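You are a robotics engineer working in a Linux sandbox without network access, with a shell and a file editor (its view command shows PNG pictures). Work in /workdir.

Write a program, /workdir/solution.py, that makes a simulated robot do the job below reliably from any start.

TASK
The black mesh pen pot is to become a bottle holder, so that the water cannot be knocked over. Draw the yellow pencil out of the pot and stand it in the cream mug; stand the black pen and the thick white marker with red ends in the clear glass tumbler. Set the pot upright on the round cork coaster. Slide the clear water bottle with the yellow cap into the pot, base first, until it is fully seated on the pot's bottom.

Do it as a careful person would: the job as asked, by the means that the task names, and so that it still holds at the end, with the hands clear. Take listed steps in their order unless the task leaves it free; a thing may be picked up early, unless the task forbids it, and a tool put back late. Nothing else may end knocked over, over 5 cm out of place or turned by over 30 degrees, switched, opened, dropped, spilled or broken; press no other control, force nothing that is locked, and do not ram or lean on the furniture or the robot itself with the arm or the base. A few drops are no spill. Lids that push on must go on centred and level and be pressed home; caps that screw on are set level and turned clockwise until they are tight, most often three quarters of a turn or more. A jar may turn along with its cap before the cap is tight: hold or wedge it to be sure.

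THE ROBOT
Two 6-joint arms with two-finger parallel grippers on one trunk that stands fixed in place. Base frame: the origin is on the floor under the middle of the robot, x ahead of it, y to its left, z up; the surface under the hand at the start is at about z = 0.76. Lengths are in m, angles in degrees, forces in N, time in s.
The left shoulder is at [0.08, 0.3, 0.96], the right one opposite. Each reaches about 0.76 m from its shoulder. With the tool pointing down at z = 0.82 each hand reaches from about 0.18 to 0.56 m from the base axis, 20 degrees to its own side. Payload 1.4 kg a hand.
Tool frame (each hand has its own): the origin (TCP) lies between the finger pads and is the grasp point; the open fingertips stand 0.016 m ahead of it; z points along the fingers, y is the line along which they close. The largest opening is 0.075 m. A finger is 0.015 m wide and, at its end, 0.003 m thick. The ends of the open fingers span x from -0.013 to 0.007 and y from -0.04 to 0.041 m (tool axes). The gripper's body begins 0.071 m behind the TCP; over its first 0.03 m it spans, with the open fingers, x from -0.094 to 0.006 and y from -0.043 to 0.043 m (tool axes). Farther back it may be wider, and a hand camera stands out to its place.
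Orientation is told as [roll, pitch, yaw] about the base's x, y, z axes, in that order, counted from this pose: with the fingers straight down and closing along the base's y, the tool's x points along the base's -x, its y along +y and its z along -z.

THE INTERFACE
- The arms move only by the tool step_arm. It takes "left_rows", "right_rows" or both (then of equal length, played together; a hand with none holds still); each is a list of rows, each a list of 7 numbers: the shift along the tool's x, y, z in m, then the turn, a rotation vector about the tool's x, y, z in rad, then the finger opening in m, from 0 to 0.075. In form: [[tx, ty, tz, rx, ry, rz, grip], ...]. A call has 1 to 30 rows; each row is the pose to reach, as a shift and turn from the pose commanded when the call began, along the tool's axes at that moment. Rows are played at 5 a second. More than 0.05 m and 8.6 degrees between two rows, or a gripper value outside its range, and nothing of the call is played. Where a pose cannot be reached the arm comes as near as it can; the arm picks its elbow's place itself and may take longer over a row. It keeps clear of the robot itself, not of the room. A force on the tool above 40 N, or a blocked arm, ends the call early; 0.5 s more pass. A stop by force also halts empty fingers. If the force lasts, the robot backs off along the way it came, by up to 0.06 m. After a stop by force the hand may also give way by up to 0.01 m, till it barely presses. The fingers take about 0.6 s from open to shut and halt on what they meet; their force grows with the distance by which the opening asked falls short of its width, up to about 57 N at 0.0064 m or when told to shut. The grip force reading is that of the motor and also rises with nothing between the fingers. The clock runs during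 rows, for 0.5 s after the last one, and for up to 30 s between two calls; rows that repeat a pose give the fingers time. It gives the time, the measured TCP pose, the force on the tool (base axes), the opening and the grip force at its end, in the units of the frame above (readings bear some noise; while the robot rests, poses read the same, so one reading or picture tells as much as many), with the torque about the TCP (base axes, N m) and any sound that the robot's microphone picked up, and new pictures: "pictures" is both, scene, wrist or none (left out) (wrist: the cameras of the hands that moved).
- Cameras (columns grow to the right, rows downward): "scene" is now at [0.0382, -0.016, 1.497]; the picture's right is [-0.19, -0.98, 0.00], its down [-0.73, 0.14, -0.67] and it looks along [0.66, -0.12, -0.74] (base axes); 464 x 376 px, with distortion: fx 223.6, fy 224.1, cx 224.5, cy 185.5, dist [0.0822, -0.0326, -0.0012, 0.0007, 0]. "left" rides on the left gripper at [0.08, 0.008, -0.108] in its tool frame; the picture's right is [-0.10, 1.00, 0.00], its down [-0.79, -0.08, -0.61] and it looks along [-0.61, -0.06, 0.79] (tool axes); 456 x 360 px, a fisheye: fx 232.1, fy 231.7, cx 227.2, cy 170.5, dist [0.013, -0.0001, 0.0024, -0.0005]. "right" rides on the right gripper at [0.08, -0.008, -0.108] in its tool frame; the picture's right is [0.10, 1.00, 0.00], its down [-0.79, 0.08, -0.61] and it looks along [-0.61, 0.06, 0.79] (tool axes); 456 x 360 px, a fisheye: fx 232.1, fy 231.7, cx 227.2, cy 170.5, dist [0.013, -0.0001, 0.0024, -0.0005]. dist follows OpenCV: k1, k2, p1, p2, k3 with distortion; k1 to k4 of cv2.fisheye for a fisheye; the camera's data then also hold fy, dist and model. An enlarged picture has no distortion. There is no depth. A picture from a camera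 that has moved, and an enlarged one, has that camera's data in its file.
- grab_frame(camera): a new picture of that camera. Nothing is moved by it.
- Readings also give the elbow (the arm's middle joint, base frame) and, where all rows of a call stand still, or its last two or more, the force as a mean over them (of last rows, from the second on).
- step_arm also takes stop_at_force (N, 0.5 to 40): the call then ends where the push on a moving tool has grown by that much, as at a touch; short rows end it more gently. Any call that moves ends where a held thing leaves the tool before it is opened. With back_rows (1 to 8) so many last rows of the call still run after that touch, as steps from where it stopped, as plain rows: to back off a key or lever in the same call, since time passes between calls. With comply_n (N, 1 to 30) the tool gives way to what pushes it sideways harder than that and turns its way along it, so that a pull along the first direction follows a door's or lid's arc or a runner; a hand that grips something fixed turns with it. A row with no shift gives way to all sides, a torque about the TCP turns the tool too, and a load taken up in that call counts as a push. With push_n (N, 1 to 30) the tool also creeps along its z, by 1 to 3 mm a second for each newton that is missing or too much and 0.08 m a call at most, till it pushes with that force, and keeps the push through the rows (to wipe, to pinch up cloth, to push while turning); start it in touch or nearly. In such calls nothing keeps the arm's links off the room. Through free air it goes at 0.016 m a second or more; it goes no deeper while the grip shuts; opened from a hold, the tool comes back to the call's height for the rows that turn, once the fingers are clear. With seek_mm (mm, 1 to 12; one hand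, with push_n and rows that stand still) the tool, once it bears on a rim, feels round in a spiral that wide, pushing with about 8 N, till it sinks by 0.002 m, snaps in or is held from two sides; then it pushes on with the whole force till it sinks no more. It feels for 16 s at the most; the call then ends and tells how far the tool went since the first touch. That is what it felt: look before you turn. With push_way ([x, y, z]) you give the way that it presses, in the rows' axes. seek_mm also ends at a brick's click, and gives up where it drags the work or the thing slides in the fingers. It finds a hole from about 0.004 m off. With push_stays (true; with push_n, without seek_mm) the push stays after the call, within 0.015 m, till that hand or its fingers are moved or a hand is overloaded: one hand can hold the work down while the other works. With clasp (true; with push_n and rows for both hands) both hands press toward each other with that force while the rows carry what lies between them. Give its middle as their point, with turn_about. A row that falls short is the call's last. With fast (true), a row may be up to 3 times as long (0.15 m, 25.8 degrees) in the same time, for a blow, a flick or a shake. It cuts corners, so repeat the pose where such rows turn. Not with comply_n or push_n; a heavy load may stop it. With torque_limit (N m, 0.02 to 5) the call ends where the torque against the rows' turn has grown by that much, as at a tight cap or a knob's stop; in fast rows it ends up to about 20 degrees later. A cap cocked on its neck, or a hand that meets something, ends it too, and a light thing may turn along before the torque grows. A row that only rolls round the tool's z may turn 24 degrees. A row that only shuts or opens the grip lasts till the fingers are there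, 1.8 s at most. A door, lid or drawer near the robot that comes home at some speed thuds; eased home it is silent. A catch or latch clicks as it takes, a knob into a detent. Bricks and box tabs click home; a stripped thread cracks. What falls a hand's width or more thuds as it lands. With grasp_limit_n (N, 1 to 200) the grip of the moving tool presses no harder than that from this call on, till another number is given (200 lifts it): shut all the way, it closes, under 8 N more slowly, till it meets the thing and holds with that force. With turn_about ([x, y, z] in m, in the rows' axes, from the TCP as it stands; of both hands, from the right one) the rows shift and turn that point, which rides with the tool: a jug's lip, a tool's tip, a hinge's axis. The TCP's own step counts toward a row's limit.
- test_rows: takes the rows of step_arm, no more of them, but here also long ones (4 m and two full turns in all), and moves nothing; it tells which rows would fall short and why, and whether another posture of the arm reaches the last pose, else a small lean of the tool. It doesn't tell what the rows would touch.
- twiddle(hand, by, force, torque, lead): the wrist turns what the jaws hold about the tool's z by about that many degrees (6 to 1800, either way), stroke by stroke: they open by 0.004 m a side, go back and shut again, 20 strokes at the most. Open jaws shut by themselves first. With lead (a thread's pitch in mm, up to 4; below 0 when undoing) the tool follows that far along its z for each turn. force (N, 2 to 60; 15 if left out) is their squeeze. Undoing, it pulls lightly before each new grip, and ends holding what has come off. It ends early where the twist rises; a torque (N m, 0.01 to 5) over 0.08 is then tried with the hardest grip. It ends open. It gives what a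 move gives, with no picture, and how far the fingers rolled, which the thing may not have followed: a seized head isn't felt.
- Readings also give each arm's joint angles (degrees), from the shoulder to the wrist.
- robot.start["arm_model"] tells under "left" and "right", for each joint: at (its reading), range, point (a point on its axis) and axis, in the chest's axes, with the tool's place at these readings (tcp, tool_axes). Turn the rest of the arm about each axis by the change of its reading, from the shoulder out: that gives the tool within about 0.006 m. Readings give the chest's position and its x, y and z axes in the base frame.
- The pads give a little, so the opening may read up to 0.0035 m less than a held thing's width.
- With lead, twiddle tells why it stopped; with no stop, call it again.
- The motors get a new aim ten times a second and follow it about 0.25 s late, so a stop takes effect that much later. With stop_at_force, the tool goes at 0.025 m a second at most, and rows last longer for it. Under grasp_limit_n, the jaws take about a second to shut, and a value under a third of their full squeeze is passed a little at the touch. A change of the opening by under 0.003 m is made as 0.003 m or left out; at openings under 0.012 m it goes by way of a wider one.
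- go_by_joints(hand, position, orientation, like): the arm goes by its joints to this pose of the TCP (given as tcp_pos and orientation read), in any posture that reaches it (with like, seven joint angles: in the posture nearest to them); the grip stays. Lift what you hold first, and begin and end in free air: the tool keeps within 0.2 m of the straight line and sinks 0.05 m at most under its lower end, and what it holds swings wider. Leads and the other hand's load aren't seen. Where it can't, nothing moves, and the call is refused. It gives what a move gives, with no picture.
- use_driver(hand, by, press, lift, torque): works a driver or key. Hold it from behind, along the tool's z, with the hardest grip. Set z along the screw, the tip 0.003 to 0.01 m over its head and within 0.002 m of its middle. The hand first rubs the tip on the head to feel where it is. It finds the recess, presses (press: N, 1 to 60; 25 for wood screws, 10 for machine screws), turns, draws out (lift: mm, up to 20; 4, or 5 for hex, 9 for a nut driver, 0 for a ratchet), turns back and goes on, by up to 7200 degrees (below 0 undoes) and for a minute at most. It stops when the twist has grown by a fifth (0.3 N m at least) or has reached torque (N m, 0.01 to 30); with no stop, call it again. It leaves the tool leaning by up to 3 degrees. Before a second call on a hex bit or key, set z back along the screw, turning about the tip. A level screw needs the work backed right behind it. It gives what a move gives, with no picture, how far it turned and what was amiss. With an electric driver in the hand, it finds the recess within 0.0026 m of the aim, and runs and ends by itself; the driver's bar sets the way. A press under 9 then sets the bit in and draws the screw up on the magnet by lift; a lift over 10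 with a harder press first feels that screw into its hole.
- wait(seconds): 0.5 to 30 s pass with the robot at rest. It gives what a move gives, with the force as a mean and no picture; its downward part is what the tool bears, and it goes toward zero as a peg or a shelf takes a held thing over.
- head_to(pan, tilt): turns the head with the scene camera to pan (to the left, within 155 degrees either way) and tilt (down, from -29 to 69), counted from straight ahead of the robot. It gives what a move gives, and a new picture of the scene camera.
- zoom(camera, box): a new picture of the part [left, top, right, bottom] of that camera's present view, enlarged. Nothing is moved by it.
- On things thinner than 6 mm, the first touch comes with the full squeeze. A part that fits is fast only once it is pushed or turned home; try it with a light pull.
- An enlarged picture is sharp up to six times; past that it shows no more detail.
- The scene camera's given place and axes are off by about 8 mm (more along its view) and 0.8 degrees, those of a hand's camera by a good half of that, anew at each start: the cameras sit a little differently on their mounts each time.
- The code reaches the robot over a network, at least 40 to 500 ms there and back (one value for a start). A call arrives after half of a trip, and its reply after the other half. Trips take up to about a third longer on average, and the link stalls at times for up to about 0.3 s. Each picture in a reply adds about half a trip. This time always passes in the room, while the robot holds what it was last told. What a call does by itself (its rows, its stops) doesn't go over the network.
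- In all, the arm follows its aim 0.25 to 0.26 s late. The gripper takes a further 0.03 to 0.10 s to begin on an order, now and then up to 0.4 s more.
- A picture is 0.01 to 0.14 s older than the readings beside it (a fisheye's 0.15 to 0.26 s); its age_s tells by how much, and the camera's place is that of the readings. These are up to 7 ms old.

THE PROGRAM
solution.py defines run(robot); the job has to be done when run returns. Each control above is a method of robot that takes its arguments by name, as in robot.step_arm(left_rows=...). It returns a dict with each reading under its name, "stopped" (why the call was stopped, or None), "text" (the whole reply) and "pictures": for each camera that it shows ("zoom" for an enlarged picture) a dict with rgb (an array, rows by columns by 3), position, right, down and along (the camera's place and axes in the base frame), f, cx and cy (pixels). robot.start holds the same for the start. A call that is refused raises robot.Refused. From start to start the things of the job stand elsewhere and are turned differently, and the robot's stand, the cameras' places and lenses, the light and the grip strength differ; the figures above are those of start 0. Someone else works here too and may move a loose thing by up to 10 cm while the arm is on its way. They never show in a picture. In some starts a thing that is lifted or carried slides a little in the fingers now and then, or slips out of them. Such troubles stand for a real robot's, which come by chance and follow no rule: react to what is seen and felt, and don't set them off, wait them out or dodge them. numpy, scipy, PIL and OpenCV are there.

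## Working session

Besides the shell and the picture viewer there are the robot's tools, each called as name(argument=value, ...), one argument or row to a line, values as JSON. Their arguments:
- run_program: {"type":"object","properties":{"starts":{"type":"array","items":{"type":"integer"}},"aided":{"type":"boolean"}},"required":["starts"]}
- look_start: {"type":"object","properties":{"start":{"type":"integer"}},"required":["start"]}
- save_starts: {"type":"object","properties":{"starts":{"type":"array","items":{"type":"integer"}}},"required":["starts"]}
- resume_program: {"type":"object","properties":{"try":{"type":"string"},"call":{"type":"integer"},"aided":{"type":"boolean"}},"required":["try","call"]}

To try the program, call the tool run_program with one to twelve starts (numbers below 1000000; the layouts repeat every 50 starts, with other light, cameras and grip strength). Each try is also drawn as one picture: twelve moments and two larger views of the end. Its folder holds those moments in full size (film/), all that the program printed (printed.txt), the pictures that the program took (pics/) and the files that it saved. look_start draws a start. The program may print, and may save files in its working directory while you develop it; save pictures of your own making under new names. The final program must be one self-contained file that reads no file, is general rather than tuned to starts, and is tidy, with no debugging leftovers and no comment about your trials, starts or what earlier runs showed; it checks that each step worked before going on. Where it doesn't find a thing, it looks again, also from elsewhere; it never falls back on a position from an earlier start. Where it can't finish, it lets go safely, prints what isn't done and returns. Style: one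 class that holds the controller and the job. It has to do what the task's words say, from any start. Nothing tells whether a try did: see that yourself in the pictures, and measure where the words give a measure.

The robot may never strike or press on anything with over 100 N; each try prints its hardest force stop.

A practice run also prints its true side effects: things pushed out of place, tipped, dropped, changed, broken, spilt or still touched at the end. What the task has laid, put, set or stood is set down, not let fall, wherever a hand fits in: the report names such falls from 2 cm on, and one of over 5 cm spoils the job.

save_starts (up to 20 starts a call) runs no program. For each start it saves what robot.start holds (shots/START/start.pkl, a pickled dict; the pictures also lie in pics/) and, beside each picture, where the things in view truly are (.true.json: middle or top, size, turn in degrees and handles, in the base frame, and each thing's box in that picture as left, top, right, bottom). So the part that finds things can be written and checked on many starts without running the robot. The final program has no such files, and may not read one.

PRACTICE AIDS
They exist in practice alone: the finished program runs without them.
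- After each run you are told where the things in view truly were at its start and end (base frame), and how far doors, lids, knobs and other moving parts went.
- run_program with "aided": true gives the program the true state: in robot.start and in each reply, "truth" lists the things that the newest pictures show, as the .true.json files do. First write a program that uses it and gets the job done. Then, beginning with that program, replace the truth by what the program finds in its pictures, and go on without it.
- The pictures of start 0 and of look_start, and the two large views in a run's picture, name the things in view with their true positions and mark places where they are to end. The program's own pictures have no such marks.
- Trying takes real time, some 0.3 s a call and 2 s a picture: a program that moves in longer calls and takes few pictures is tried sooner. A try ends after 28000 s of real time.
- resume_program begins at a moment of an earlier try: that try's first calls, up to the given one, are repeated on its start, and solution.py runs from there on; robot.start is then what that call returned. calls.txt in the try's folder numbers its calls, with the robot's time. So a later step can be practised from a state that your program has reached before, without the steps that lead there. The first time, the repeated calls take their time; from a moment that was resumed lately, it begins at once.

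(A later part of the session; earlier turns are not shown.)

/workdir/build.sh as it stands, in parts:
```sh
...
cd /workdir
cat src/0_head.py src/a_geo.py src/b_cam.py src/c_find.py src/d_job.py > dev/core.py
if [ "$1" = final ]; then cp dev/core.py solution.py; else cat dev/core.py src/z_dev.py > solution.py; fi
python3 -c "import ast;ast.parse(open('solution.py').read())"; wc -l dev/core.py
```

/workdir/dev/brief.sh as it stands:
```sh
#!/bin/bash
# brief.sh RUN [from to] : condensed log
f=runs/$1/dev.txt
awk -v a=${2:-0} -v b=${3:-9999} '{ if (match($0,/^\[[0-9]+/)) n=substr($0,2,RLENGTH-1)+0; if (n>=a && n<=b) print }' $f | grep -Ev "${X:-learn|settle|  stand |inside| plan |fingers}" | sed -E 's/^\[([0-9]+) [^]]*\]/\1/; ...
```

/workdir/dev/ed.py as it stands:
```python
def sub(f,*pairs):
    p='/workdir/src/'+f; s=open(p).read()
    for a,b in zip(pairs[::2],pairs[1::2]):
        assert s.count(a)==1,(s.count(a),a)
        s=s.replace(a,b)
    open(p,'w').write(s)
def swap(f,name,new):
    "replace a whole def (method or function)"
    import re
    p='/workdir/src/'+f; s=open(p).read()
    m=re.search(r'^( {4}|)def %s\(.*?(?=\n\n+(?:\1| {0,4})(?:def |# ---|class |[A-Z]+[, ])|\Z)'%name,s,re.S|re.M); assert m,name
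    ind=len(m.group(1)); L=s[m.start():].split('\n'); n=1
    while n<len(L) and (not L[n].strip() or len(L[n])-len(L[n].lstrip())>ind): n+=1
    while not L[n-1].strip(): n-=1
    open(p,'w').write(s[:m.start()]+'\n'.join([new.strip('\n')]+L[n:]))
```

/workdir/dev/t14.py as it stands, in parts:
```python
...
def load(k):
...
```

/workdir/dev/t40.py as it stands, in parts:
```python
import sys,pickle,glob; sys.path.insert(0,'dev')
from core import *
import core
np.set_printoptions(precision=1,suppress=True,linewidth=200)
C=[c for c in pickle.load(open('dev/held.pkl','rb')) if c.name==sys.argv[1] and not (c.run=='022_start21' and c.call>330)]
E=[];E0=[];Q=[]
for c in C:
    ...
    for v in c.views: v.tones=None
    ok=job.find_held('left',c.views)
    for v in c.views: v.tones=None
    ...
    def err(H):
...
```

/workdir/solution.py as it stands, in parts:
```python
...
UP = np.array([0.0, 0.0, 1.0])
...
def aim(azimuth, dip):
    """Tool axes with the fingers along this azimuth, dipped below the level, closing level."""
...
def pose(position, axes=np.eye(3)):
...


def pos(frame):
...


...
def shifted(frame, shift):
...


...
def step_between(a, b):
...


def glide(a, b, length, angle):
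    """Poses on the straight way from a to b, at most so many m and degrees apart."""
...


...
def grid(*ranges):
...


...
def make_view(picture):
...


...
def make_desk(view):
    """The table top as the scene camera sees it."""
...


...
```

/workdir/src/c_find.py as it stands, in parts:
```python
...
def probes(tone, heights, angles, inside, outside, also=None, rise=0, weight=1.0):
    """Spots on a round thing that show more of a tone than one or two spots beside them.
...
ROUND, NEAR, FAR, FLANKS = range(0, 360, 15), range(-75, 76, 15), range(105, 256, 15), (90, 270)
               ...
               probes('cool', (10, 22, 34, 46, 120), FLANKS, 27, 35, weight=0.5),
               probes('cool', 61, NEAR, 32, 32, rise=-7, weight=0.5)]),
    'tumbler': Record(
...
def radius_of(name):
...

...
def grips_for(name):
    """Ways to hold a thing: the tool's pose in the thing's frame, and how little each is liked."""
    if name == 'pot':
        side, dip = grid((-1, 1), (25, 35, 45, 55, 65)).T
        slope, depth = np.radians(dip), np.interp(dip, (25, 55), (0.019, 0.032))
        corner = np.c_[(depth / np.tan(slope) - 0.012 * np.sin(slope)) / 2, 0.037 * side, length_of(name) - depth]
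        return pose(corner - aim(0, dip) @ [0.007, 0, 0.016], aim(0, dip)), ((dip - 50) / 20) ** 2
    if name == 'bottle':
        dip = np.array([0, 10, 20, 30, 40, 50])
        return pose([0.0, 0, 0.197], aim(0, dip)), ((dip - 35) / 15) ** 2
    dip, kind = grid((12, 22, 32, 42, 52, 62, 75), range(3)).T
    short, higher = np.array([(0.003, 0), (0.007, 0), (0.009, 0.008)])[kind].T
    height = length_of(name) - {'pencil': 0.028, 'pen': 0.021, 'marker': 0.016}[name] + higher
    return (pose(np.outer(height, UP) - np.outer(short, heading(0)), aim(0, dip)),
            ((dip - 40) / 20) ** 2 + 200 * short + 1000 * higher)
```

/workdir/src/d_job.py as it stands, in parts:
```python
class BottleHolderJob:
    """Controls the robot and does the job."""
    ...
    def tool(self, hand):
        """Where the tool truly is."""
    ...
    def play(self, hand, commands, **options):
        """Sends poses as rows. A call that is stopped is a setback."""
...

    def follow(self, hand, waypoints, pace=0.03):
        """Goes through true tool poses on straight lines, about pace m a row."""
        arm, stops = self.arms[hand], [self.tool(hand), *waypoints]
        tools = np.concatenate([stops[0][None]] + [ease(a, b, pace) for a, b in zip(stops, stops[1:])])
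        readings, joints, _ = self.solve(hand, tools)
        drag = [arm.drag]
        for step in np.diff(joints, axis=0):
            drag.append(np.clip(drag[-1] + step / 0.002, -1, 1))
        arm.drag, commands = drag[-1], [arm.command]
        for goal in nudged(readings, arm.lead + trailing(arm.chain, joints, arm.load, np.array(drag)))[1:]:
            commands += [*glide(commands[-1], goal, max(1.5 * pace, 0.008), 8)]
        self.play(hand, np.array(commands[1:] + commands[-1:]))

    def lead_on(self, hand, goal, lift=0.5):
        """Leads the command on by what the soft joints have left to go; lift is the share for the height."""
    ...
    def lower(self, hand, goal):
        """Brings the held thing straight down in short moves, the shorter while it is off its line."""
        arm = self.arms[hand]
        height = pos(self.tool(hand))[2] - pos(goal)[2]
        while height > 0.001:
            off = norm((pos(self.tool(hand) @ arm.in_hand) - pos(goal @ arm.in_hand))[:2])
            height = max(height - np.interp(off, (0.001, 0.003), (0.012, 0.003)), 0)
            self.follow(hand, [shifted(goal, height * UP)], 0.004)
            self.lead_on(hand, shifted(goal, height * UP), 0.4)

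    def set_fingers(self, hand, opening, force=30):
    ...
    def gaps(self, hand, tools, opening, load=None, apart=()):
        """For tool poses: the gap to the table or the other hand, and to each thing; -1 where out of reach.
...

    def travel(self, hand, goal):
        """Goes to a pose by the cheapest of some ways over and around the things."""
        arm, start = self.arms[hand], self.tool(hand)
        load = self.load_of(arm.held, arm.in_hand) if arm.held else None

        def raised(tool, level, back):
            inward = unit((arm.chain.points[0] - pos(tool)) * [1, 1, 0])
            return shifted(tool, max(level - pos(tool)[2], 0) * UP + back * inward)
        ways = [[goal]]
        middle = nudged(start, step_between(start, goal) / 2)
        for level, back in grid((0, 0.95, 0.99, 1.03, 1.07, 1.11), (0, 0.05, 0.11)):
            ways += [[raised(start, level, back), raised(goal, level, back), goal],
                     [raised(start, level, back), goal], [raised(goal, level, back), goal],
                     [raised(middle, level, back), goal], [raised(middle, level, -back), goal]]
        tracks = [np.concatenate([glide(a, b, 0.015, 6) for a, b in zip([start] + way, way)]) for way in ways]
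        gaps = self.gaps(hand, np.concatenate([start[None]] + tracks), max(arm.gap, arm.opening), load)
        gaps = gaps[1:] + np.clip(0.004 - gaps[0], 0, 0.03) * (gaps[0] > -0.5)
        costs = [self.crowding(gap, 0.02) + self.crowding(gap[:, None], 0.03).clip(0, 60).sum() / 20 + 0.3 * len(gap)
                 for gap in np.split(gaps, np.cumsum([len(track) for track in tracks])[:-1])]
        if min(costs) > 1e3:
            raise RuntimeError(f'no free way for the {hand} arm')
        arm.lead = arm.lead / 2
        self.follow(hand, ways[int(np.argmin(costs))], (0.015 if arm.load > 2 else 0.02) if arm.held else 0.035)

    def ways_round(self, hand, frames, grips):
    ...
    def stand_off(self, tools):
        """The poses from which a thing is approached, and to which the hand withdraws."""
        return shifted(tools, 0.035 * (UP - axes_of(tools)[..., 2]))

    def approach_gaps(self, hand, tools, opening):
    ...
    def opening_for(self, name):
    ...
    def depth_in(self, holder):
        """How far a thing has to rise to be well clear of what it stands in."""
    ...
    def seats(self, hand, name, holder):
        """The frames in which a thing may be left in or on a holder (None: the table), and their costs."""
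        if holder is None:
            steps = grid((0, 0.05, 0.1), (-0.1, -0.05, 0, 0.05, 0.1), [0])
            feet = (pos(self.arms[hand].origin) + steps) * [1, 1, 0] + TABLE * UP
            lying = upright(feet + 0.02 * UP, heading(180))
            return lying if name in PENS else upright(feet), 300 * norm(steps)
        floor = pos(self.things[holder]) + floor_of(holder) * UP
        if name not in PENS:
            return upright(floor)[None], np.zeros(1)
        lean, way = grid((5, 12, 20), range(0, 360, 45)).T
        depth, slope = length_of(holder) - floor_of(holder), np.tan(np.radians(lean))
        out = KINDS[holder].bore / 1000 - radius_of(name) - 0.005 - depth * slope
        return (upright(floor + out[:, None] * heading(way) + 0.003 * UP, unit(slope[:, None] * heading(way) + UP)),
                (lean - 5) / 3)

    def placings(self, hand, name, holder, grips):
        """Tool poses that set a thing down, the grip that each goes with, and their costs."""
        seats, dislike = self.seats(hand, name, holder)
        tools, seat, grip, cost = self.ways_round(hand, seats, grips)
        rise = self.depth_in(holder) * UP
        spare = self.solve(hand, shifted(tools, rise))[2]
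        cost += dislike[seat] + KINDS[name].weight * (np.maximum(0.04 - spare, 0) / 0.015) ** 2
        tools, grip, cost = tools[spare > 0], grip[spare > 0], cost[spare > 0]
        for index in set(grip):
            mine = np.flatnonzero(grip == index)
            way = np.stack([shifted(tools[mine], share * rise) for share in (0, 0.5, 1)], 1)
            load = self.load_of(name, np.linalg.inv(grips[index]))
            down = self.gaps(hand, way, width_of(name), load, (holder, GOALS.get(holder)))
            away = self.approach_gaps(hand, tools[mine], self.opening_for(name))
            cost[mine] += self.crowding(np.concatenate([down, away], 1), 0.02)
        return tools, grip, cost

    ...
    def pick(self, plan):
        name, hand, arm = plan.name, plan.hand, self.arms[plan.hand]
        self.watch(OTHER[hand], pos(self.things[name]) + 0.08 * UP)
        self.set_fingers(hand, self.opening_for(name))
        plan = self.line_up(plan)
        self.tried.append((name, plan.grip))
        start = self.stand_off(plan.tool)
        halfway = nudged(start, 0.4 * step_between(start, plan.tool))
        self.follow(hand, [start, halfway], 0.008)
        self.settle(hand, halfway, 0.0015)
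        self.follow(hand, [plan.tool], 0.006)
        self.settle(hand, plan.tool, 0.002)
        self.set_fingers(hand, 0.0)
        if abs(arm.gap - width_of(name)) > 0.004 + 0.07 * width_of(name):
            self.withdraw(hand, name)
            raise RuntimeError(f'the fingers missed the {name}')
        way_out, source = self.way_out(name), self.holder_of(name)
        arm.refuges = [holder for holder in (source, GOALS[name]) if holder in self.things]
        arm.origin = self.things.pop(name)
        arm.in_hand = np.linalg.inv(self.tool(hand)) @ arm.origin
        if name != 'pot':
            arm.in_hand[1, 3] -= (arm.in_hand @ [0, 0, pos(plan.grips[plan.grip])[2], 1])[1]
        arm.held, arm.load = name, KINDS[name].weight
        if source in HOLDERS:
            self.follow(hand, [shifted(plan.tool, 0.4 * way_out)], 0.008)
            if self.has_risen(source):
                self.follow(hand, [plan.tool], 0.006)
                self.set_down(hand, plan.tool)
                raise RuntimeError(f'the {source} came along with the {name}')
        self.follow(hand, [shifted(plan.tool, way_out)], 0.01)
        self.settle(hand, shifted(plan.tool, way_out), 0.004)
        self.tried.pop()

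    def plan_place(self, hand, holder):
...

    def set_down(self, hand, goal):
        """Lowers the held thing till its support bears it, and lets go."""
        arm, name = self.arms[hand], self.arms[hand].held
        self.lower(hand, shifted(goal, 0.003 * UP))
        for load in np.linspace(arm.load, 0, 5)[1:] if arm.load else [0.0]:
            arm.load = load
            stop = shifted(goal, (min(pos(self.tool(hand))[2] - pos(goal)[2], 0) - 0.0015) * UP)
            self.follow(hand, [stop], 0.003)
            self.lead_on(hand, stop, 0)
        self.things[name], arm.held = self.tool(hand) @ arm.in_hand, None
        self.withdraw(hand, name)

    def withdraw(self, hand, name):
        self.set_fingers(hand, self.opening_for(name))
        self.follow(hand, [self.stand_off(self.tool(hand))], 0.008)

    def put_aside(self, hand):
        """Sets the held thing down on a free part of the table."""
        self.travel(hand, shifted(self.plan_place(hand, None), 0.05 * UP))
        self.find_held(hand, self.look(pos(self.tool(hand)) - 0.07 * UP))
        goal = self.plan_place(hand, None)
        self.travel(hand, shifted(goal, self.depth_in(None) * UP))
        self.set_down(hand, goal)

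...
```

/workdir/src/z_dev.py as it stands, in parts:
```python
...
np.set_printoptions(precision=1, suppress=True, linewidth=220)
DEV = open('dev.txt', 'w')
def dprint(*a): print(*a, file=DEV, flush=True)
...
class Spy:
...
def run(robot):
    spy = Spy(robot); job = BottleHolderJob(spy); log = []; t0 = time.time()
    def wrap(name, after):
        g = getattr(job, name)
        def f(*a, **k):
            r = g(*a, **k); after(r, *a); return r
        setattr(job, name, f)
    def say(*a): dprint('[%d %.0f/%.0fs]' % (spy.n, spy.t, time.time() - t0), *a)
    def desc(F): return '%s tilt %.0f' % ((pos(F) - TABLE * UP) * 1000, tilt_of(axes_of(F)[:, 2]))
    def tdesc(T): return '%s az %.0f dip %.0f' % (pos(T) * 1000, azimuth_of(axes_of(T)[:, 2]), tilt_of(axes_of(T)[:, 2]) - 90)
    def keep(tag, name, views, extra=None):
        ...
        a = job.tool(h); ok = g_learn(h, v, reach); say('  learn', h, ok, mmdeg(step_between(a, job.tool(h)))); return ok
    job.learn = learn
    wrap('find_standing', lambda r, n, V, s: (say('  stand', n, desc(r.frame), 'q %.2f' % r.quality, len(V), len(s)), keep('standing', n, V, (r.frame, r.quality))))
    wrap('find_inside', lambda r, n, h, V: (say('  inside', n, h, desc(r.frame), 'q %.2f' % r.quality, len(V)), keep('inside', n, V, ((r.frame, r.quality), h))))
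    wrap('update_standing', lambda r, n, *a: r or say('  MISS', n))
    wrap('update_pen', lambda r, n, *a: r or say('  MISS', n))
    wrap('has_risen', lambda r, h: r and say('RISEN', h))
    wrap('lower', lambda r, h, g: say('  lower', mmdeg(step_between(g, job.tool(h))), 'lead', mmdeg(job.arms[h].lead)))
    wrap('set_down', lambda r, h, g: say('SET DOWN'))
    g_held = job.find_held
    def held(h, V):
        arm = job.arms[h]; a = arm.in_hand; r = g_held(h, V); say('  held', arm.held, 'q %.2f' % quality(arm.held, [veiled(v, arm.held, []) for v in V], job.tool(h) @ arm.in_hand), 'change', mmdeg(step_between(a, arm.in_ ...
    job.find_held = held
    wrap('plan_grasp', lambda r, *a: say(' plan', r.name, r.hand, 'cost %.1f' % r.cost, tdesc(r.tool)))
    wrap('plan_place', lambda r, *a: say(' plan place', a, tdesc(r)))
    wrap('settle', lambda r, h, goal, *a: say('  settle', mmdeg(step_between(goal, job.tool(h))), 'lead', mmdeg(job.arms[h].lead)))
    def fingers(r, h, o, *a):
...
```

```bash
cd /workdir; cat > /tmp/e6.py <<'EOF'
import sys; sys.path.insert(0,'dev')
from ed import *
D='d_job.py'
sub('c_find.py', "probes('cool', 61, NEAR, 32, 32, rise=-7", "probes('cool', 64, NEAR, 32, 32, rise=-7",
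"""        dip = np.array([0, 10, 20, 30, 40, 50])
        return pose([0.0, 0, 0.197], aim(0, dip)), ((dip - 35) / 15) ** 2
""", """        dip = np.arange(0, 41, 10)
        return pose(np.outer(0.199 + 0.005 * (dip / 40) ** 2, UP), aim(0, dip)), ((dip - 20) / 12) ** 2
""")
swap(D, 'lead_on', '''    def lead_on(self, hand, goal, gains=(0.7, 0.7, 0.45, 0.7, 0.7, 0.7)):
        """Leads the command on by what the soft joints have left to go."""
        arm, most = self.arms[hand], np.repeat([0.025, 0.06], 3)
        arm.lead = np.clip(arm.lead + step_between(self.tool(hand), goal) * gains, -most, most)
''')
sub(D, "self.lead_on(hand, shifted(goal, height * UP), 0.4)", "self.lead_on(hand, shifted(goal, height * UP))")
sub(D, """    def follow(self, hand, waypoints, pace=0.03):
        \"\"\"Goes through true tool poses on straight lines, about pace m a row.\"\"\"
""", """    def follow(self, hand, waypoints, pace=0.03, unload=False):
        \"\"\"Goes through true tool poses on straight lines, about pace m a row; may leave its load at the last.\"\"\"
""", """        self.play(hand, np.array(commands[1:] + commands[-1:]))
""", """        if unload:
            commands += [*glide(commands[-1], readings[-1], 0.012, 4)]
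            arm.load = 0.0
        self.play(hand, np.array(commands[1:] + commands[-1:]))
""")
sub(D, '''    def travel(self, hand, goal):
        """Goes to a pose by the cheapest of some ways over and around the things."""
''', '''    def route(self, hand, goal):
        """The cheapest of some ways to a pose, over and around the things."""
''', """        arm.lead = arm.lead / 2
        self.follow(hand, ways[int(np.argmin(costs))], (0.015 if arm.load > 2 else 0.02) if arm.held else 0.035)
""", """        return ways[int(np.argmin(costs))]

    def travel(self, hand, goal):
        arm = self.arms[hand]
        arm.lead = arm.lead / 2
        self.follow(hand, self.route(hand, goal), (0.015 if arm.load > 2 else 0.02) if arm.held else 0.035)
""")
sub(D, "grid((5, 12, 20), range(0, 360, 45))", "grid((8, 14, 20), range(0, 360, 45))", "(lean - 5) / 3)", "(lean - 8) / 3)",
"radius_of(name) - 0.005 - depth * slope", "radius_of(name) - 0.003 - depth * slope",
"""            way = np.stack([shifted(tools[mine], share * rise) for share in (0, 0.5, 1)], 1)
""", """            way = np.stack([shifted(tools[mine], share * rise) for share in (0, 0.15, 0.5, 1)], 1)
""", "away = self.approach_gaps(hand, tools[mine], self.opening_for(name))", "away = self.gaps(hand, way, self.opening_for(name))")
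swap(D, 'set_down', '''    def set_down(self, hand, goal):
        """Lowers the held thing till its support bears it, and lets go."""
        arm, share = self.arms[hand], self.arms[hand].load / 4
        self.lower(hand, shifted(goal, 0.006 * UP))
        height = 1.0
        for _ in range(8):
            before, height = height, pos(self.tool(hand))[2] - pos(goal)[2]
            if arm.load < 0.01 and (before - height < 0.001 or height < -0.003):
                break
            arm.load = max(arm.load - share, 0)
            self.follow(hand, [shifted(goal, (min(height, 0) - 0.002) * UP)], 0.003)
            self.lead_on(hand, goal, (0.6, 0.6, 0, 0, 0, 0))
        self.let_go(hand)
''')
swap(D, 'withdraw', '''    def let_go(self, hand):
        """Takes all strain off the arm, opens the fingers and rises."""
        arm, name = self.arms[hand], self.arms[hand].held
        arm.lead, arm.drag, arm.load = np.zeros(6), np.zeros(6), 0.0
        self.play(hand, glide(arm.command, arm.reading, 0.004, 1))
        self.things[name], arm.held = self.tool(hand) @ arm.in_hand, None
        self.set_fingers(hand, self.opening_for(name))
        self.follow(hand, [shifted(self.tool(hand), 0.05 * UP)], 0.008)
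''')
sub(D, """            self.withdraw(hand, name)
            raise RuntimeError(f'the fingers missed""", """            self.set_fingers(hand, self.opening_for(name))
            self.follow(hand, [start], 0.008)
            raise RuntimeError(f'the fingers missed""")
swap(D, 'put_aside', '''    def put_aside(self, hand):
        """Sets the held thing down on a free part of the table, in one go."""
        goal = self.plan_place(hand, None)
        way = self.route(hand, shifted(goal, self.depth_in(None) * UP))
        self.follow(hand, way + [shifted(goal, 0.01 * UP), goal], 0.03, unload=True)
        self.let_go(hand)
''')
sub('z_dev.py', "    spy = Spy(robot); job = BottleHolderJob(spy); log = []; t0 = time.time()\n", """    spy = Spy(robot); log = []; t0 = time.time()
    if RESUME:
        L = pickle.load(open('/workdir/runs/%s/log.pkl' % RESUME[0], 'rb')); spy.start = {**L['start'], **robot.start}
    job = BottleHolderJob(spy)
    if RESUME:
        job.belief, job.doubt, job.desk, job.calibrated = L['belief'], L['doubt'], make_desk(L['desk']), True
        job.scene = make_view(robot.grab_frame(camera='scene')['pictures']['scene'])
        job.things = dict([e for e in L['log'] if e.call <= RESUME[1]][-1].things)
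        for h, a in job.arms.items():
            m = [m for m in L['moves'] if m[0] == h and m[6] <= RESUME[1]][-1]
            a.mount, a.command, a.learnt_at, a.opening = L['mounts'][h], m[1], a.joints + 0.02, L['calls'][m[6] - 1][1][h + '_rows'][-1][6]
""", "DEV = open(", "RESUME = None\nDEV = open(")
sub('z_dev.py', "    wrap('set_down', lambda r, h, g: say('SET DOWN'))", "    wrap('let_go', lambda r, h: say('SET DOWN'))")
s=open('build.sh').read()
if 'RESUME' not in s:
    open('build.sh','a').write('''if [ -n "$2" ]; then sed -i "s/^RESUME = None/RESUME = ('$1', $2)/" solution.py; fi\n''')
EOF
python3 /tmp/e6.py; ./build.sh 022_start27 268; grep -n "^RESUME" solution.py; sed -n '266,270p' runs/022_start27/calls.txt | cut -c1-150; python3 dev/t40.py bottle | tail -1
```

```text
1447 dev/core.py
1453:RESUME = ('022_start27', 268)
266 375.9 s zoom
267 376.0 s grab_frame
268 376.7 s zoom
269 380.6 s step_arm
270 382.0 s step_arm
42 new mean [ 1.9 -1.5  2.  -0. ] sd [1.6 1.2 2.2 1. ] old mean [ 2.1 -1.5  1.2  0.2] sd [1.8 1.2 4.9 1. ]
```

resume_program(
  try="022_start27",
  call=268,
  aided=true,
)

```text
start 27: the program ran to its end; ended at 1040 s after 451 calls; force stops 0; side effects: pen pot tipped; coaster was pushed out of place; picture: runs/023_start27/film.png
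truly, at the start (base frame, m): pencil middle [0.437, 0.035, 0.849], turned -178.0 degrees; mug middle [0.515, 0.246, 0.807], turned 152.0 degrees; marker pen middle [0.398, 0.049, 0.831], turned 48.0 degrees; tumbler middle [0.521, 0.021, 0.806], turned 106.0 degrees; pen middle [0.419, 0.058, 0.835], turned -123.0 degrees; pen pot middle [0.405, 0.034, 0.809], turned -59.0 degrees; coaster middle [0.579, -0.124, 0.763], turned -36.0 degrees; water bottle middle [0.431, -0.23, 0.866], turned -50.0 degrees; lid middle [0.431, -0.23, 0.97], turned -50.0 degrees; control key middle [0.367, -0.639, 0.785], slid to -0.0 (shut 0.0, open 0.004); backtick key middle [0.44, -0.621, 0.792], slid to -0.0 (shut 0.0, open 0.004); tab key middle [0.423, -0.63, 0.79], slid to -0.0 (shut 0.0, open 0.004); caps lock key middle [0.405, -0.636, 0.788], slid to -0.0 (shut 0.0, open 0.004); pen middle [0.74, 0.345, 0.765], turned -6.0 degrees; escape key middle [0.464, -0.616, 0.795], slid to -0.0 (shut 0.0, open 0.004); shift key middle [0.387, -0.645, 0.787], slid to -0.0 (shut 0.0, open 0.004)
truly, at the end (base frame, m): pencil middle [0.536, 0.207, 0.852], turned 93.0 degrees; mug middle [0.515, 0.246, 0.807], turned 152.0 degrees; marker pen middle [0.506, 0.021, 0.839], turned 48.0 degrees; tumbler middle [0.521, 0.021, 0.806], turned 106.0 degrees; pen middle [0.542, 0.0, 0.842], turned 121.0 degrees; pen pot middle [0.612, -0.146, 0.8], turned -74.0 degrees; coaster middle [0.499, -0.142, 0.763], turned -34.0 degrees; water bottle middle [0.685, -0.105, 0.866], turned -34.0 degrees; lid middle [0.685, -0.105, 0.97], turned -34.0 degrees; backtick key middle [0.44, -0.621, 0.792], slid to -0.0 (shut 0.0, open 0.004); escape key middle [0.464, -0.616, 0.795], slid to -0.0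 (shut 0.0, open 0.004); tab key middle [0.423, -0.63, 0.79], slid to -0.0 (shut 0.0, open 0.004); caps lock key middle [0.405, -0.636, 0.788], slid to -0.0 (shut 0.0, open 0.004); control key middle [0.367, -0.639, 0.785], slid to -0.0 (shut 0.0, open 0.004); shift key middle [0.387, -0.645, 0.787], slid to -0.0 (shut 0.0, open 0.004); one key middle [0.444, -0.64, 0.792], slid to -0.0 (shut 0.0, open 0.004)
truly, parts that move: control key slides from 0 (shut) to 4 (open) mm: -0 at the start, -0 to -0 on the way, -0 at the end; backtick key slides from 0 (shut) to 4 (open) mm: -0 at the start, -0 to -0 on the way, -0 at the end; tab key slides from 0 (shut) to 4 (open) mm: -0 at the start, -0 to -0 on the way, -0 at the end; caps lock key slides from 0 (shut) to 4 (open) mm: -0 at the start, -0 to -0 on the way, -0 at the end; escape key slides from 0 (shut) to 4 (open) mm: -0 at the start, -0 to -0 on the way, -0 at the end; shift key slides from 0 (shut) to 4 (open) mm: -0 at the start, -0 to -0 on the way, -0 at the end; one key slides from 0 (shut) to 4 (open) mm: -0 at the start, -0 to -0 on the way, -0 at the end; function one key slides from 0 (shut) to 4 (open) mm: -0 at the start, -0 to -0 on the way, -0 at the end
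Setback: the right arm was stopped: stopped in row 10 (right hand): the arm was blocked; the commanded pose is now the measured one.
Setback: the right arm was stopped: stopped in row 12 (right hand): the arm was blocked; the commanded pose is now the measured one.
Setback: the right arm was stopped: stopped in row 15 (right hand): the arm was blocked; the commanded pose is now the measured one.
Setback: the right arm was stopped: stopped in row 3 (right hand): the arm was blocked; the commanded pose is now the measured one.
Setback: the fingers missed the pot.
Setback: the fingers missed the pot.
Setback: the pot was not found.
Setback: the pot was not found.
Setback: the pot was not found.
Setback: the pot was not found.
Setback: the pot was not found.
Setback: the pot was not found.
Setback: the pot was not found.
Setback: the pot was not found.
Setback: the pot was not found.
Not done: the pot is not in its place at the coaster.
Not done: the bottle is not in its place at the pot.
```

```bash
cd /workdir && ls && dev/brief.sh 023_start27 | head -150
```

```text
build.sh
dev
mont.py
pics
runs
shots
solution.py
src
start0
view
12 STOCK [{'bottle': 'pot'}]
12 PICK bottle right
 TEXT 27 t: 410.1 right joints allow a turn about the tool's z of: [110.0, -120.0] stops so far: 1 stopped in row 10 (right hand): the arm was blocked; the commanded pose
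PRINT Setback: the right arm was stopped: stopped in row 10 (right hand): the arm was blocked; the commanded pose is now the measured one.
 TEXT 28 t: 414.2 right joints allow a turn about the tool's z of: [110.0, -120.0] stops so far: 2 stopped in row 12 (right hand): the arm was blocked; the commanded pose
PRINT Setback: the right arm was stopped: stopped in row 12 (right hand): the arm was blocked; the commanded pose is now the measured one.
32 SET DOWN
44 STOCK [{'bottle': 'pot'}]
44 PICK bottle left
59 LIFTED gap 0.0303
65 held bottle q 1.81 change [-5.5 -4.5 -2. 0.1 0.1 -1.2] [ 573.3 -122.8 136.6] tilt 1
65 centre [ 574.2 -120.3 244.6] true [ 579. -123. 243.] z [0.896, 1.11]
 TRUE move pot [-2. 6. 4.] tilt 8 call 79
 TRUE move pot [-18. 22. -5.] tilt 0 call 80
 TRUE move pot [ 4. -7. 0.] tilt 0 call 81
 TRUE move pot [ 5. -5. 0.] tilt 0 call 82
87 lower [-0.4 -0.4 1.8 -0.2 0. -0.1] lead [-1.2 -0.6 -3.9 0.8 -0. -0.4]
91 held bottle q 1.46 change [ 3. 14.3 -18.1 -0.1 4.5 4.3] [ 568.5 -101.3 26.8] tilt 6
91 centre [ 569.2 -111.7 134.3] true [ 577. -114. 129.] z [0.779, 0.999]
92 lower [-0.4 -0.1 2.4 -0.1 -0.1 -0.1] lead [-0.9 -0.6 -5. 0.9 0. -0.4]
99 SET DOWN
111 STOCK [{'pot': 'coaster'}]
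111 PICK bottle right
 TRUE move pot [-18. -2. 0.] tilt 0 call 125
 TEXT 125 t: 568.2 right joints allow a turn about the tool's z of: [110.0, -120.0] stops so far: 3 stopped in row 15 (right hand): the arm was blocked; the commanded pos
PRINT Setback: the right arm was stopped: stopped in row 15 (right hand): the arm was blocked; the commanded pose is now the measured one.
 TRUE move pot [ 41. 10. -15.] tilt 90 call 126
 TRUE move coaster [-81. -18. 0.] tilt 0 call 126
 TEXT 128 t: 576.0 right joints allow a turn about the tool's z of: [120.0, -110.0] stops so far: 4 stopped in row 3 (right hand): the arm was blocked; the commanded pose
PRINT Setback: the right arm was stopped: stopped in row 3 (right hand): the arm was blocked; the commanded pose is now the measured one.
140 STOCK [{'pot': 'coaster'}, {'bottle': 'pot'}]
140 PICK pot right
170 STOCK [{'pot': 'coaster'}, {'bottle': 'pot'}]
170 PICK pot right
198 MISS pot
202 MISS pot
208 MISS pot
214 MISS pot
216 STOCK [{'pot': 'coaster'}, {'bottle': 'pot'}]
PRINT Setback: the pot was not found.
224 MISS pot
228 MISS pot
234 MISS pot
240 MISS pot
242 STOCK [{'pot': 'coaster'}, {'bottle': 'pot'}]
PRINT Setback: the pot was not found.
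250 MISS pot
254 MISS pot
260 MISS pot
266 MISS pot
268 STOCK [{'pot': 'coaster'}, {'bottle': 'pot'}]
PRINT Setback: the pot was not found.
276 MISS pot
280 MISS pot
286 MISS pot
292 MISS pot
294 STOCK [{'pot': 'coaster'}, {'bottle': 'pot'}]
PRINT Setback: the pot was not found.
302 MISS pot
306 MISS pot
312 MISS pot
318 MISS pot
320 STOCK [{'pot': 'coaster'}, {'bottle': 'pot'}]
PRINT Setback: the pot was not found.
328 MISS pot
332 MISS pot
338 MISS pot
344 MISS pot
346 STOCK [{'pot': 'coaster'}, {'bottle': 'pot'}]
PRINT Setback: the pot was not found.
354 MISS pot
358 MISS pot
364 MISS pot
370 MISS pot
372 STOCK [{'pot': 'coaster'}, {'bottle': 'pot'}]
PRINT Setback: the pot was not found.
380 MISS pot
384 MISS pot
390 MISS pot
396 MISS pot
398 STOCK [{'pot': 'coaster'}, {'bottle': 'pot'}]
PRINT Setback: the pot was not found.
406 MISS pot
410 MISS pot
416 MISS pot
422 MISS pot
424 STOCK [{'pot': 'coaster'}, {'bottle': 'pot'}]
PRINT Setback: the pot was not found.
432 MISS pot
436 MISS pot
442 MISS pot
448 MISS pot
450 STOCK [{'pot': 'coaster'}, {'bottle': 'pot'}]
PRINT Not done: the pot is not in its place at the coaster.
PRINT Not done: the bottle is not in its place at the pot.
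450 END
```

```bash
cd /workdir && cat src/0_head.py src/a_geo.py && wc -l src/*.py
```

```text
from types import SimpleNamespace as Record

import cv2
import numpy as np
from scipy.spatial.transform import Rotation

TABLE = 0.76
UP = np.array([0.0, 0.0, 1.0])
SIDES = {'left': 1, 'right': -1}
OTHER = {'left': 'right', 'right': 'left'}
JOINTS = [0, 1, 3, 4, 5, 6]     # the readings that belong to joints that move
OPEN = 0.075

# Edges of a finger as its hand's camera sees them (tool frame, y counted from the finger's inner face).
FINGER_BACK = np.array([[7, 2.93, 14.5], [7, 4.9, 4], [7, 6.77, -8], [7, 10.93, -20], [7, 16.1, -32],
                        [7, 20.95, -44]]) / 1000
FINGER_SLANT = np.array([[-6, 0.32, 15], [-20, 0.88, 1], [-35, 2.14, -14], [-50, 3.32, -29]]) / 1000
FINGER_TIP = np.array([[7, 0.5, 14.6], [7, 2.5, 14.6]]) / 1000
# A finger in slices: z and thickness in mm, and spheres across it.
FINGER_SLICES = [(14.5, 3, 3), (9, 4, 4), (3, 5, 5), (-4, 6.5, 5), (-12, 8.5, 5), (-22, 12, 5), (-34, 17, 4),
                 (-48, 23, 4), (-58, 27, 3)]
PARTNER_MIDDLES = np.array([[-0.01, 0.0, -0.07], [-0.06, 0.0, -0.2]])    # of spheres that hold the other hand
HAND_WEIGHT, HAND_MIDDLE = 8.0, np.array([[-0.04, 0.0, -0.11]])

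# How far each joint trails its aim (rad): per N m of load, and by friction.
GIVE = 1 / np.array([80, 80, 80, 10, 10, 10])
DRAG = np.radians([0.14, 0.42, 0.28, 0.18, 0.15, 0.14])

# How far an arm's faults may go (m, rad), in the order of fault_effects: what only holds near one posture,
# joint offsets, give per N m, the shoulder's place and lean, the tool's twist, the links' lengths.
FAULT_SPREAD = np.r_[[0.0008] * 3, [0.002] * 3,
                     np.radians([0.3, 0.3, 0.6, 2.2, 1.5, 2.0]), np.radians([0, 0.1, 0.15, 1.2, 1.2, 1.2]),
                     [0.010, 0.004, 0.003], np.radians([0.5, 0.5, 0]), np.radians([0.3] * 3), [0.008] * 2]
SCENE_SPREAD = np.array([0.005] * 3 + [0.01] * 3)
# Poses of the left hand (x, y, z, azimuth, dip) that show its camera the table; the right hand mirrors them.
CALIBRATION_POSES = [(0.40, 0.32, 1.06, 0, 72), (0.42, 0.14, 1.08, -5, 45), (0.55, 0.26, 1.08, -25, 38),
                     (0.30, 0.36, 1.08, 5, 60)]
# Places from which the left hand watches the things: the usual one, and those to look again from.
POSTS = np.array([(0.32, 0.32, 1.09), (0.46, 0.36, 1.09), (0.38, 0.19, 1.11)])
MOST_ROUNDS = 16


# ---------------------------------------------------------------- geometry

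def norm(v):
    return np.linalg.norm(v, axis=-1)


def unit(v):
    return v / np.maximum(norm(v), 1e-12)[..., None]


def turn(vector):
    return Rotation.from_rotvec(vector).as_matrix()


def turn_of(matrix):
    return Rotation.from_matrix(matrix).as_rotvec()


def swing(a, b):
    """The least turn that takes direction a to direction b."""
    cross = np.cross(a, b)
    return turn(unit(cross) * np.arctan2(norm(cross), (a * b).sum(-1))[..., None])


def tilt_of(direction):
    return np.degrees(np.arccos(np.clip(direction[..., 2], -1, 1)))


def heading(azimuth):
    a = np.radians(azimuth)
    return np.stack([np.cos(a), np.sin(a), np.zeros_like(a)], -1)


def azimuth_of(v):
    return np.degrees(np.arctan2(v[..., 1], v[..., 0]))


def aim(azimuth, dip):
    """Tool axes with the fingers along this azimuth, dipped below the level, closing level."""
    across = heading(np.asarray(azimuth, float) + 90)
    d = np.radians(dip)[..., None]
    along = heading(azimuth) * np.cos(d) - UP * np.sin(d)
    across, along = np.broadcast_arrays(across, along)
    return np.stack([np.cross(across, along), across, along], -1)


def pose(position, axes=np.eye(3)):
    position = np.asarray(position, float)
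    result = np.zeros(np.broadcast_shapes(position.shape[:-1], axes.shape[:-2]) + (4, 4))
    result[..., :3, :3], result[..., :3, 3], result[..., 3, 3] = axes, position, 1
    return result


def pos(frame):
    return frame[..., :3, 3]


def axes_of(frame):
    return frame[..., :3, :3]


def carry(frame, points):
    """Points given in a frame (or in each of many), in the frame above."""
    return points @ np.swapaxes(axes_of(frame), -1, -2) + pos(frame)[..., None, :]


def shifted(frame, shift):
    return pose(pos(frame) + shift, axes_of(frame))


def nudged(frame, step):
    """A frame shifted by step[:3] and turned about its own origin by step[3:]."""
    return pose(pos(frame) + step[..., :3], turn(step[..., 3:]) @ axes_of(frame))


def step_between(a, b):
    spin = turn_of(axes_of(b) @ np.swapaxes(axes_of(a), -1, -2))
    return np.concatenate([pos(b) - pos(a), spin], -1)


def glide(a, b, length, angle):
    """Poses on the straight way from a to b, at most so many m and degrees apart."""
    step = step_between(a, b)
    count = int(max(norm(step[:3]) / length, np.degrees(norm(step[3:])) / angle)) + 1
    return nudged(a, np.outer(np.arange(1, count + 1) / count, step))


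def ease(a, b, pace):
    """Like glide, with a soft start and end."""
    count = int(1.3 * len(glide(a, b, pace, min(6, 250 * pace)))) + 1
    share = np.arange(1, count + 1) / count
    return nudged(a, np.outer(share - 0.1 * np.sin(2 * np.pi * share), step_between(a, b)))


def grid(*ranges):
    return np.stack(np.meshgrid(*ranges, indexing='ij'), -1).reshape(-1, len(ranges))


def square(middle, half, step):
    """Spots in a level square round a point."""
    return middle[:2] + grid(*[np.arange(-half, half + step / 2, step)] * 2)


def best_of(score, samples, rounds=10, count=400):
    """The maximum of a rough function, by the cross-entropy method, and its value."""
    rng = np.random.default_rng(0)
    values = score(samples)
    for _ in range(rounds):
        order = np.argsort(-values)[:30]
        elite = samples[order]
        centres = elite[rng.integers(10, size=count)]
        fresh = centres + 0.8 * rng.standard_normal((count, 30)) @ (elite - elite.mean(0)) / 30 ** 0.5
        samples, values = np.vstack([elite, fresh]), np.r_[values[order], score(fresh)]
    return samples[values.argmax()], values.max()


# ---------------------------------------------------------------- kinematics

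def make_chain(model, chest):
    return Record(rest=np.radians(model['at'])[JOINTS], limits=np.radians(model['range'])[JOINTS],
                  points=np.array(model['point'])[JOINTS] + chest,
                  axes=unit(np.array(model['axis'])[JOINTS]),
                  tool=pose(np.add(model['tcp'], chest),
                            Rotation.from_matrix(np.transpose(model['tool_axes'])).as_matrix()))


def forward(chain, joints):
    """The tool's pose, and a point and the direction of each joint's axis."""
    frame, points, axes = np.eye(4), [], []
    for i, (point, axis) in enumerate(zip(chain.points, chain.axes)):
        spin = turn((joints[..., i, None] - chain.rest[i]) * axis)
        frame = frame @ pose(point - spin @ point, spin)
        points.append(axes_of(frame) @ point + pos(frame))
        axes.append(axes_of(frame) @ axis)
    return frame @ chain.tool, np.stack(points, -2), np.stack(axes, -2)


def inverse(chain, tools, start=None):
    """Joint angles for many tool poses, and by how much each is missed (m)."""
    joints = np.tile(chain.rest, (len(tools), 1)) if start is None else start.copy()
    if start is None:
        joints[:, 0] = np.radians(azimuth_of(pos(tools) - 0.15 * axes_of(tools)[..., 2] - chain.points[0]))
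    miss = np.ones(len(tools))
    for _ in range(16):
        busy = np.flatnonzero(miss > 1e-4)
        if not len(busy):
            break
        reached, points, axes = forward(chain, joints[busy])
        error = step_between(reached, tools[busy]) * [1, 1, 1, 0.2, 0.2, 0.2]
        effect = np.concatenate([np.cross(axes, pos(reached)[:, None] - points), 0.2 * axes], -1)
        step = np.linalg.solve(effect @ effect.transpose(0, 2, 1) + 1e-4 * np.eye(6),
                               effect @ error[..., None])[..., 0]
        step *= np.minimum(1, 0.5 / np.maximum(np.abs(step).max(1, keepdims=True), 1e-9))
        joints[busy] = np.clip(joints[busy] + step, *(chain.limits + [0.04, -0.04]).T)
        miss[busy] = norm(error)
    return joints, miss


def trailing(chain, joints, load, drag):
    """The step by which the command has to lead the tool, for a load (N) and the joints' ways (-1 to 1)."""
    tool, points, axes = forward(chain, joints)
    torque = load * (axes * np.cross(pos(tool)[..., None, :] - points, UP)).sum(-1)
    return step_between(tool, forward(chain, joints + GIVE * torque + DRAG * drag)[0])


def fault_effects(chain, joints, load):
    """How each fault of an arm (see FAULT_SPREAD) shifts and turns the true tool away from its reading."""
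    tool, points, axes = forward(chain, joints)
    tcp = pos(tool)[..., None, :]
    world = np.broadcast_to(np.eye(3), axes_of(tool).shape)

    def about(axis, point):
        return np.concatenate([np.cross(axis, tcp - point), axis], -1)

    def along(shift):
        return np.concatenate([shift, np.zeros_like(shift)], -1)
    moment = HAND_WEIGHT * (carry(tool, HAND_MIDDLE) - points) + load * (tcp - points)
    torque = (axes * np.cross(UP, moment)).sum(-1, keepdims=True)
    return np.concatenate([along(world), about(world, tcp),
                           about(axes, points), about(axes, points) * torque,
                           along(world), about(world, points[..., :1, :]),
                           about(np.swapaxes(axes_of(tool), -1, -2), tcp),
                           along(np.diff(points[..., 1:4, :], axis=-2))], -2)


# ---------------------------------------------------------------- shapes

def hand_parts(opening):
    """The gripper's convex parts, each as spheres (x, y, z, radius) in the tool frame."""
    finger = np.array([(x, opening * 500 + thick / 2, z, thick / 2) for z, thick, count in FINGER_SLICES
                       for x in np.linspace(7 - thick / 2, z - 21 + 0.7 * thick, count)])
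    plate = [(x, y, -83, 12) for x in np.linspace(-5, -83, 5) for y in np.linspace(-1, 1, 5) * max(36, opening * 500 + 20)]
    body = [(-44, 0, -120, 36), (-44, 0, -155, 36), (-44, 0, -190, 40), (-105, 0, -190, 44), (-44, 0, -240, 56)]
    camera = [(20, 0, -110, 12), (42, 0, -114, 12), (64, 0, -118, 12), (86, 6, -119, 22), (86, -6, -119, 22)]
    return [np.array(part) / 1000 for part in (finger, finger * [1, -1, 1, 1], plate, body, camera)]


def arm_parts(chain, joints, tools, opening):
    """The parts of gripper and arm as spheres in the base frame."""
    def spheres(centres, radii):
        return np.concatenate([centres, np.broadcast_to(radii, centres.shape[:-1] + (1,))], -1)
    points = forward(chain, joints)[1]
    return ([spheres(carry(tools, part[:, :3]), part[:, 3:]) for part in hand_parts(opening)]
            + [spheres(np.linspace(points[..., i, :], points[..., i + 1, :], 6, axis=-2), 0.05) for i in (1, 2)])


def thing_spheres(kind):
    """Spheres that outline a thing in its own frame."""
    spheres = []
    for low, high, radius, half in kind.tubes:
        size = min(half, 6)
        around = [0] if radius + half < 10 else range(0, 360, 30)
        for height, angle in grid(np.linspace(low + size, high - size, int((high - low) / 14) + 2), around):
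            spheres.append((*((radius + half - size) * heading(angle) * (len(around) > 1) + height * UP),
                            size if len(around) > 1 else half))
    return np.array(spheres) / 1000


def thing_gap(kind, frame, spheres):
    """The least distance from sets of spheres to a thing."""
    local = (spheres[..., :3] - pos(frame)) @ axes_of(frame)
    out, height, gap = np.hypot(local[..., 0], local[..., 1]), local[..., 2], np.inf
    for low, high, radius, half in np.array(kind.tubes) / 1000:
        radial, axial = np.abs(out - radius) - half, np.maximum(low - height, height - high)
        outside = np.hypot(np.maximum(radial, 0), np.maximum(axial, 0))
        gap = np.minimum(gap, outside + np.minimum(np.maximum(radial, axial), 0) - spheres[..., 3])
    return gap.min(-1)


def upright(foot, axis=UP):
    """The frame of a round thing."""
    return pose(foot, swing(UP, np.asarray(axis)))
   40 src/0_head.py
  234 src/a_geo.py
  256 src/b_cam.py
  191 src/c_find.py
  726 src/d_job.py
  103 src/z_dev.py
 1550 total
```

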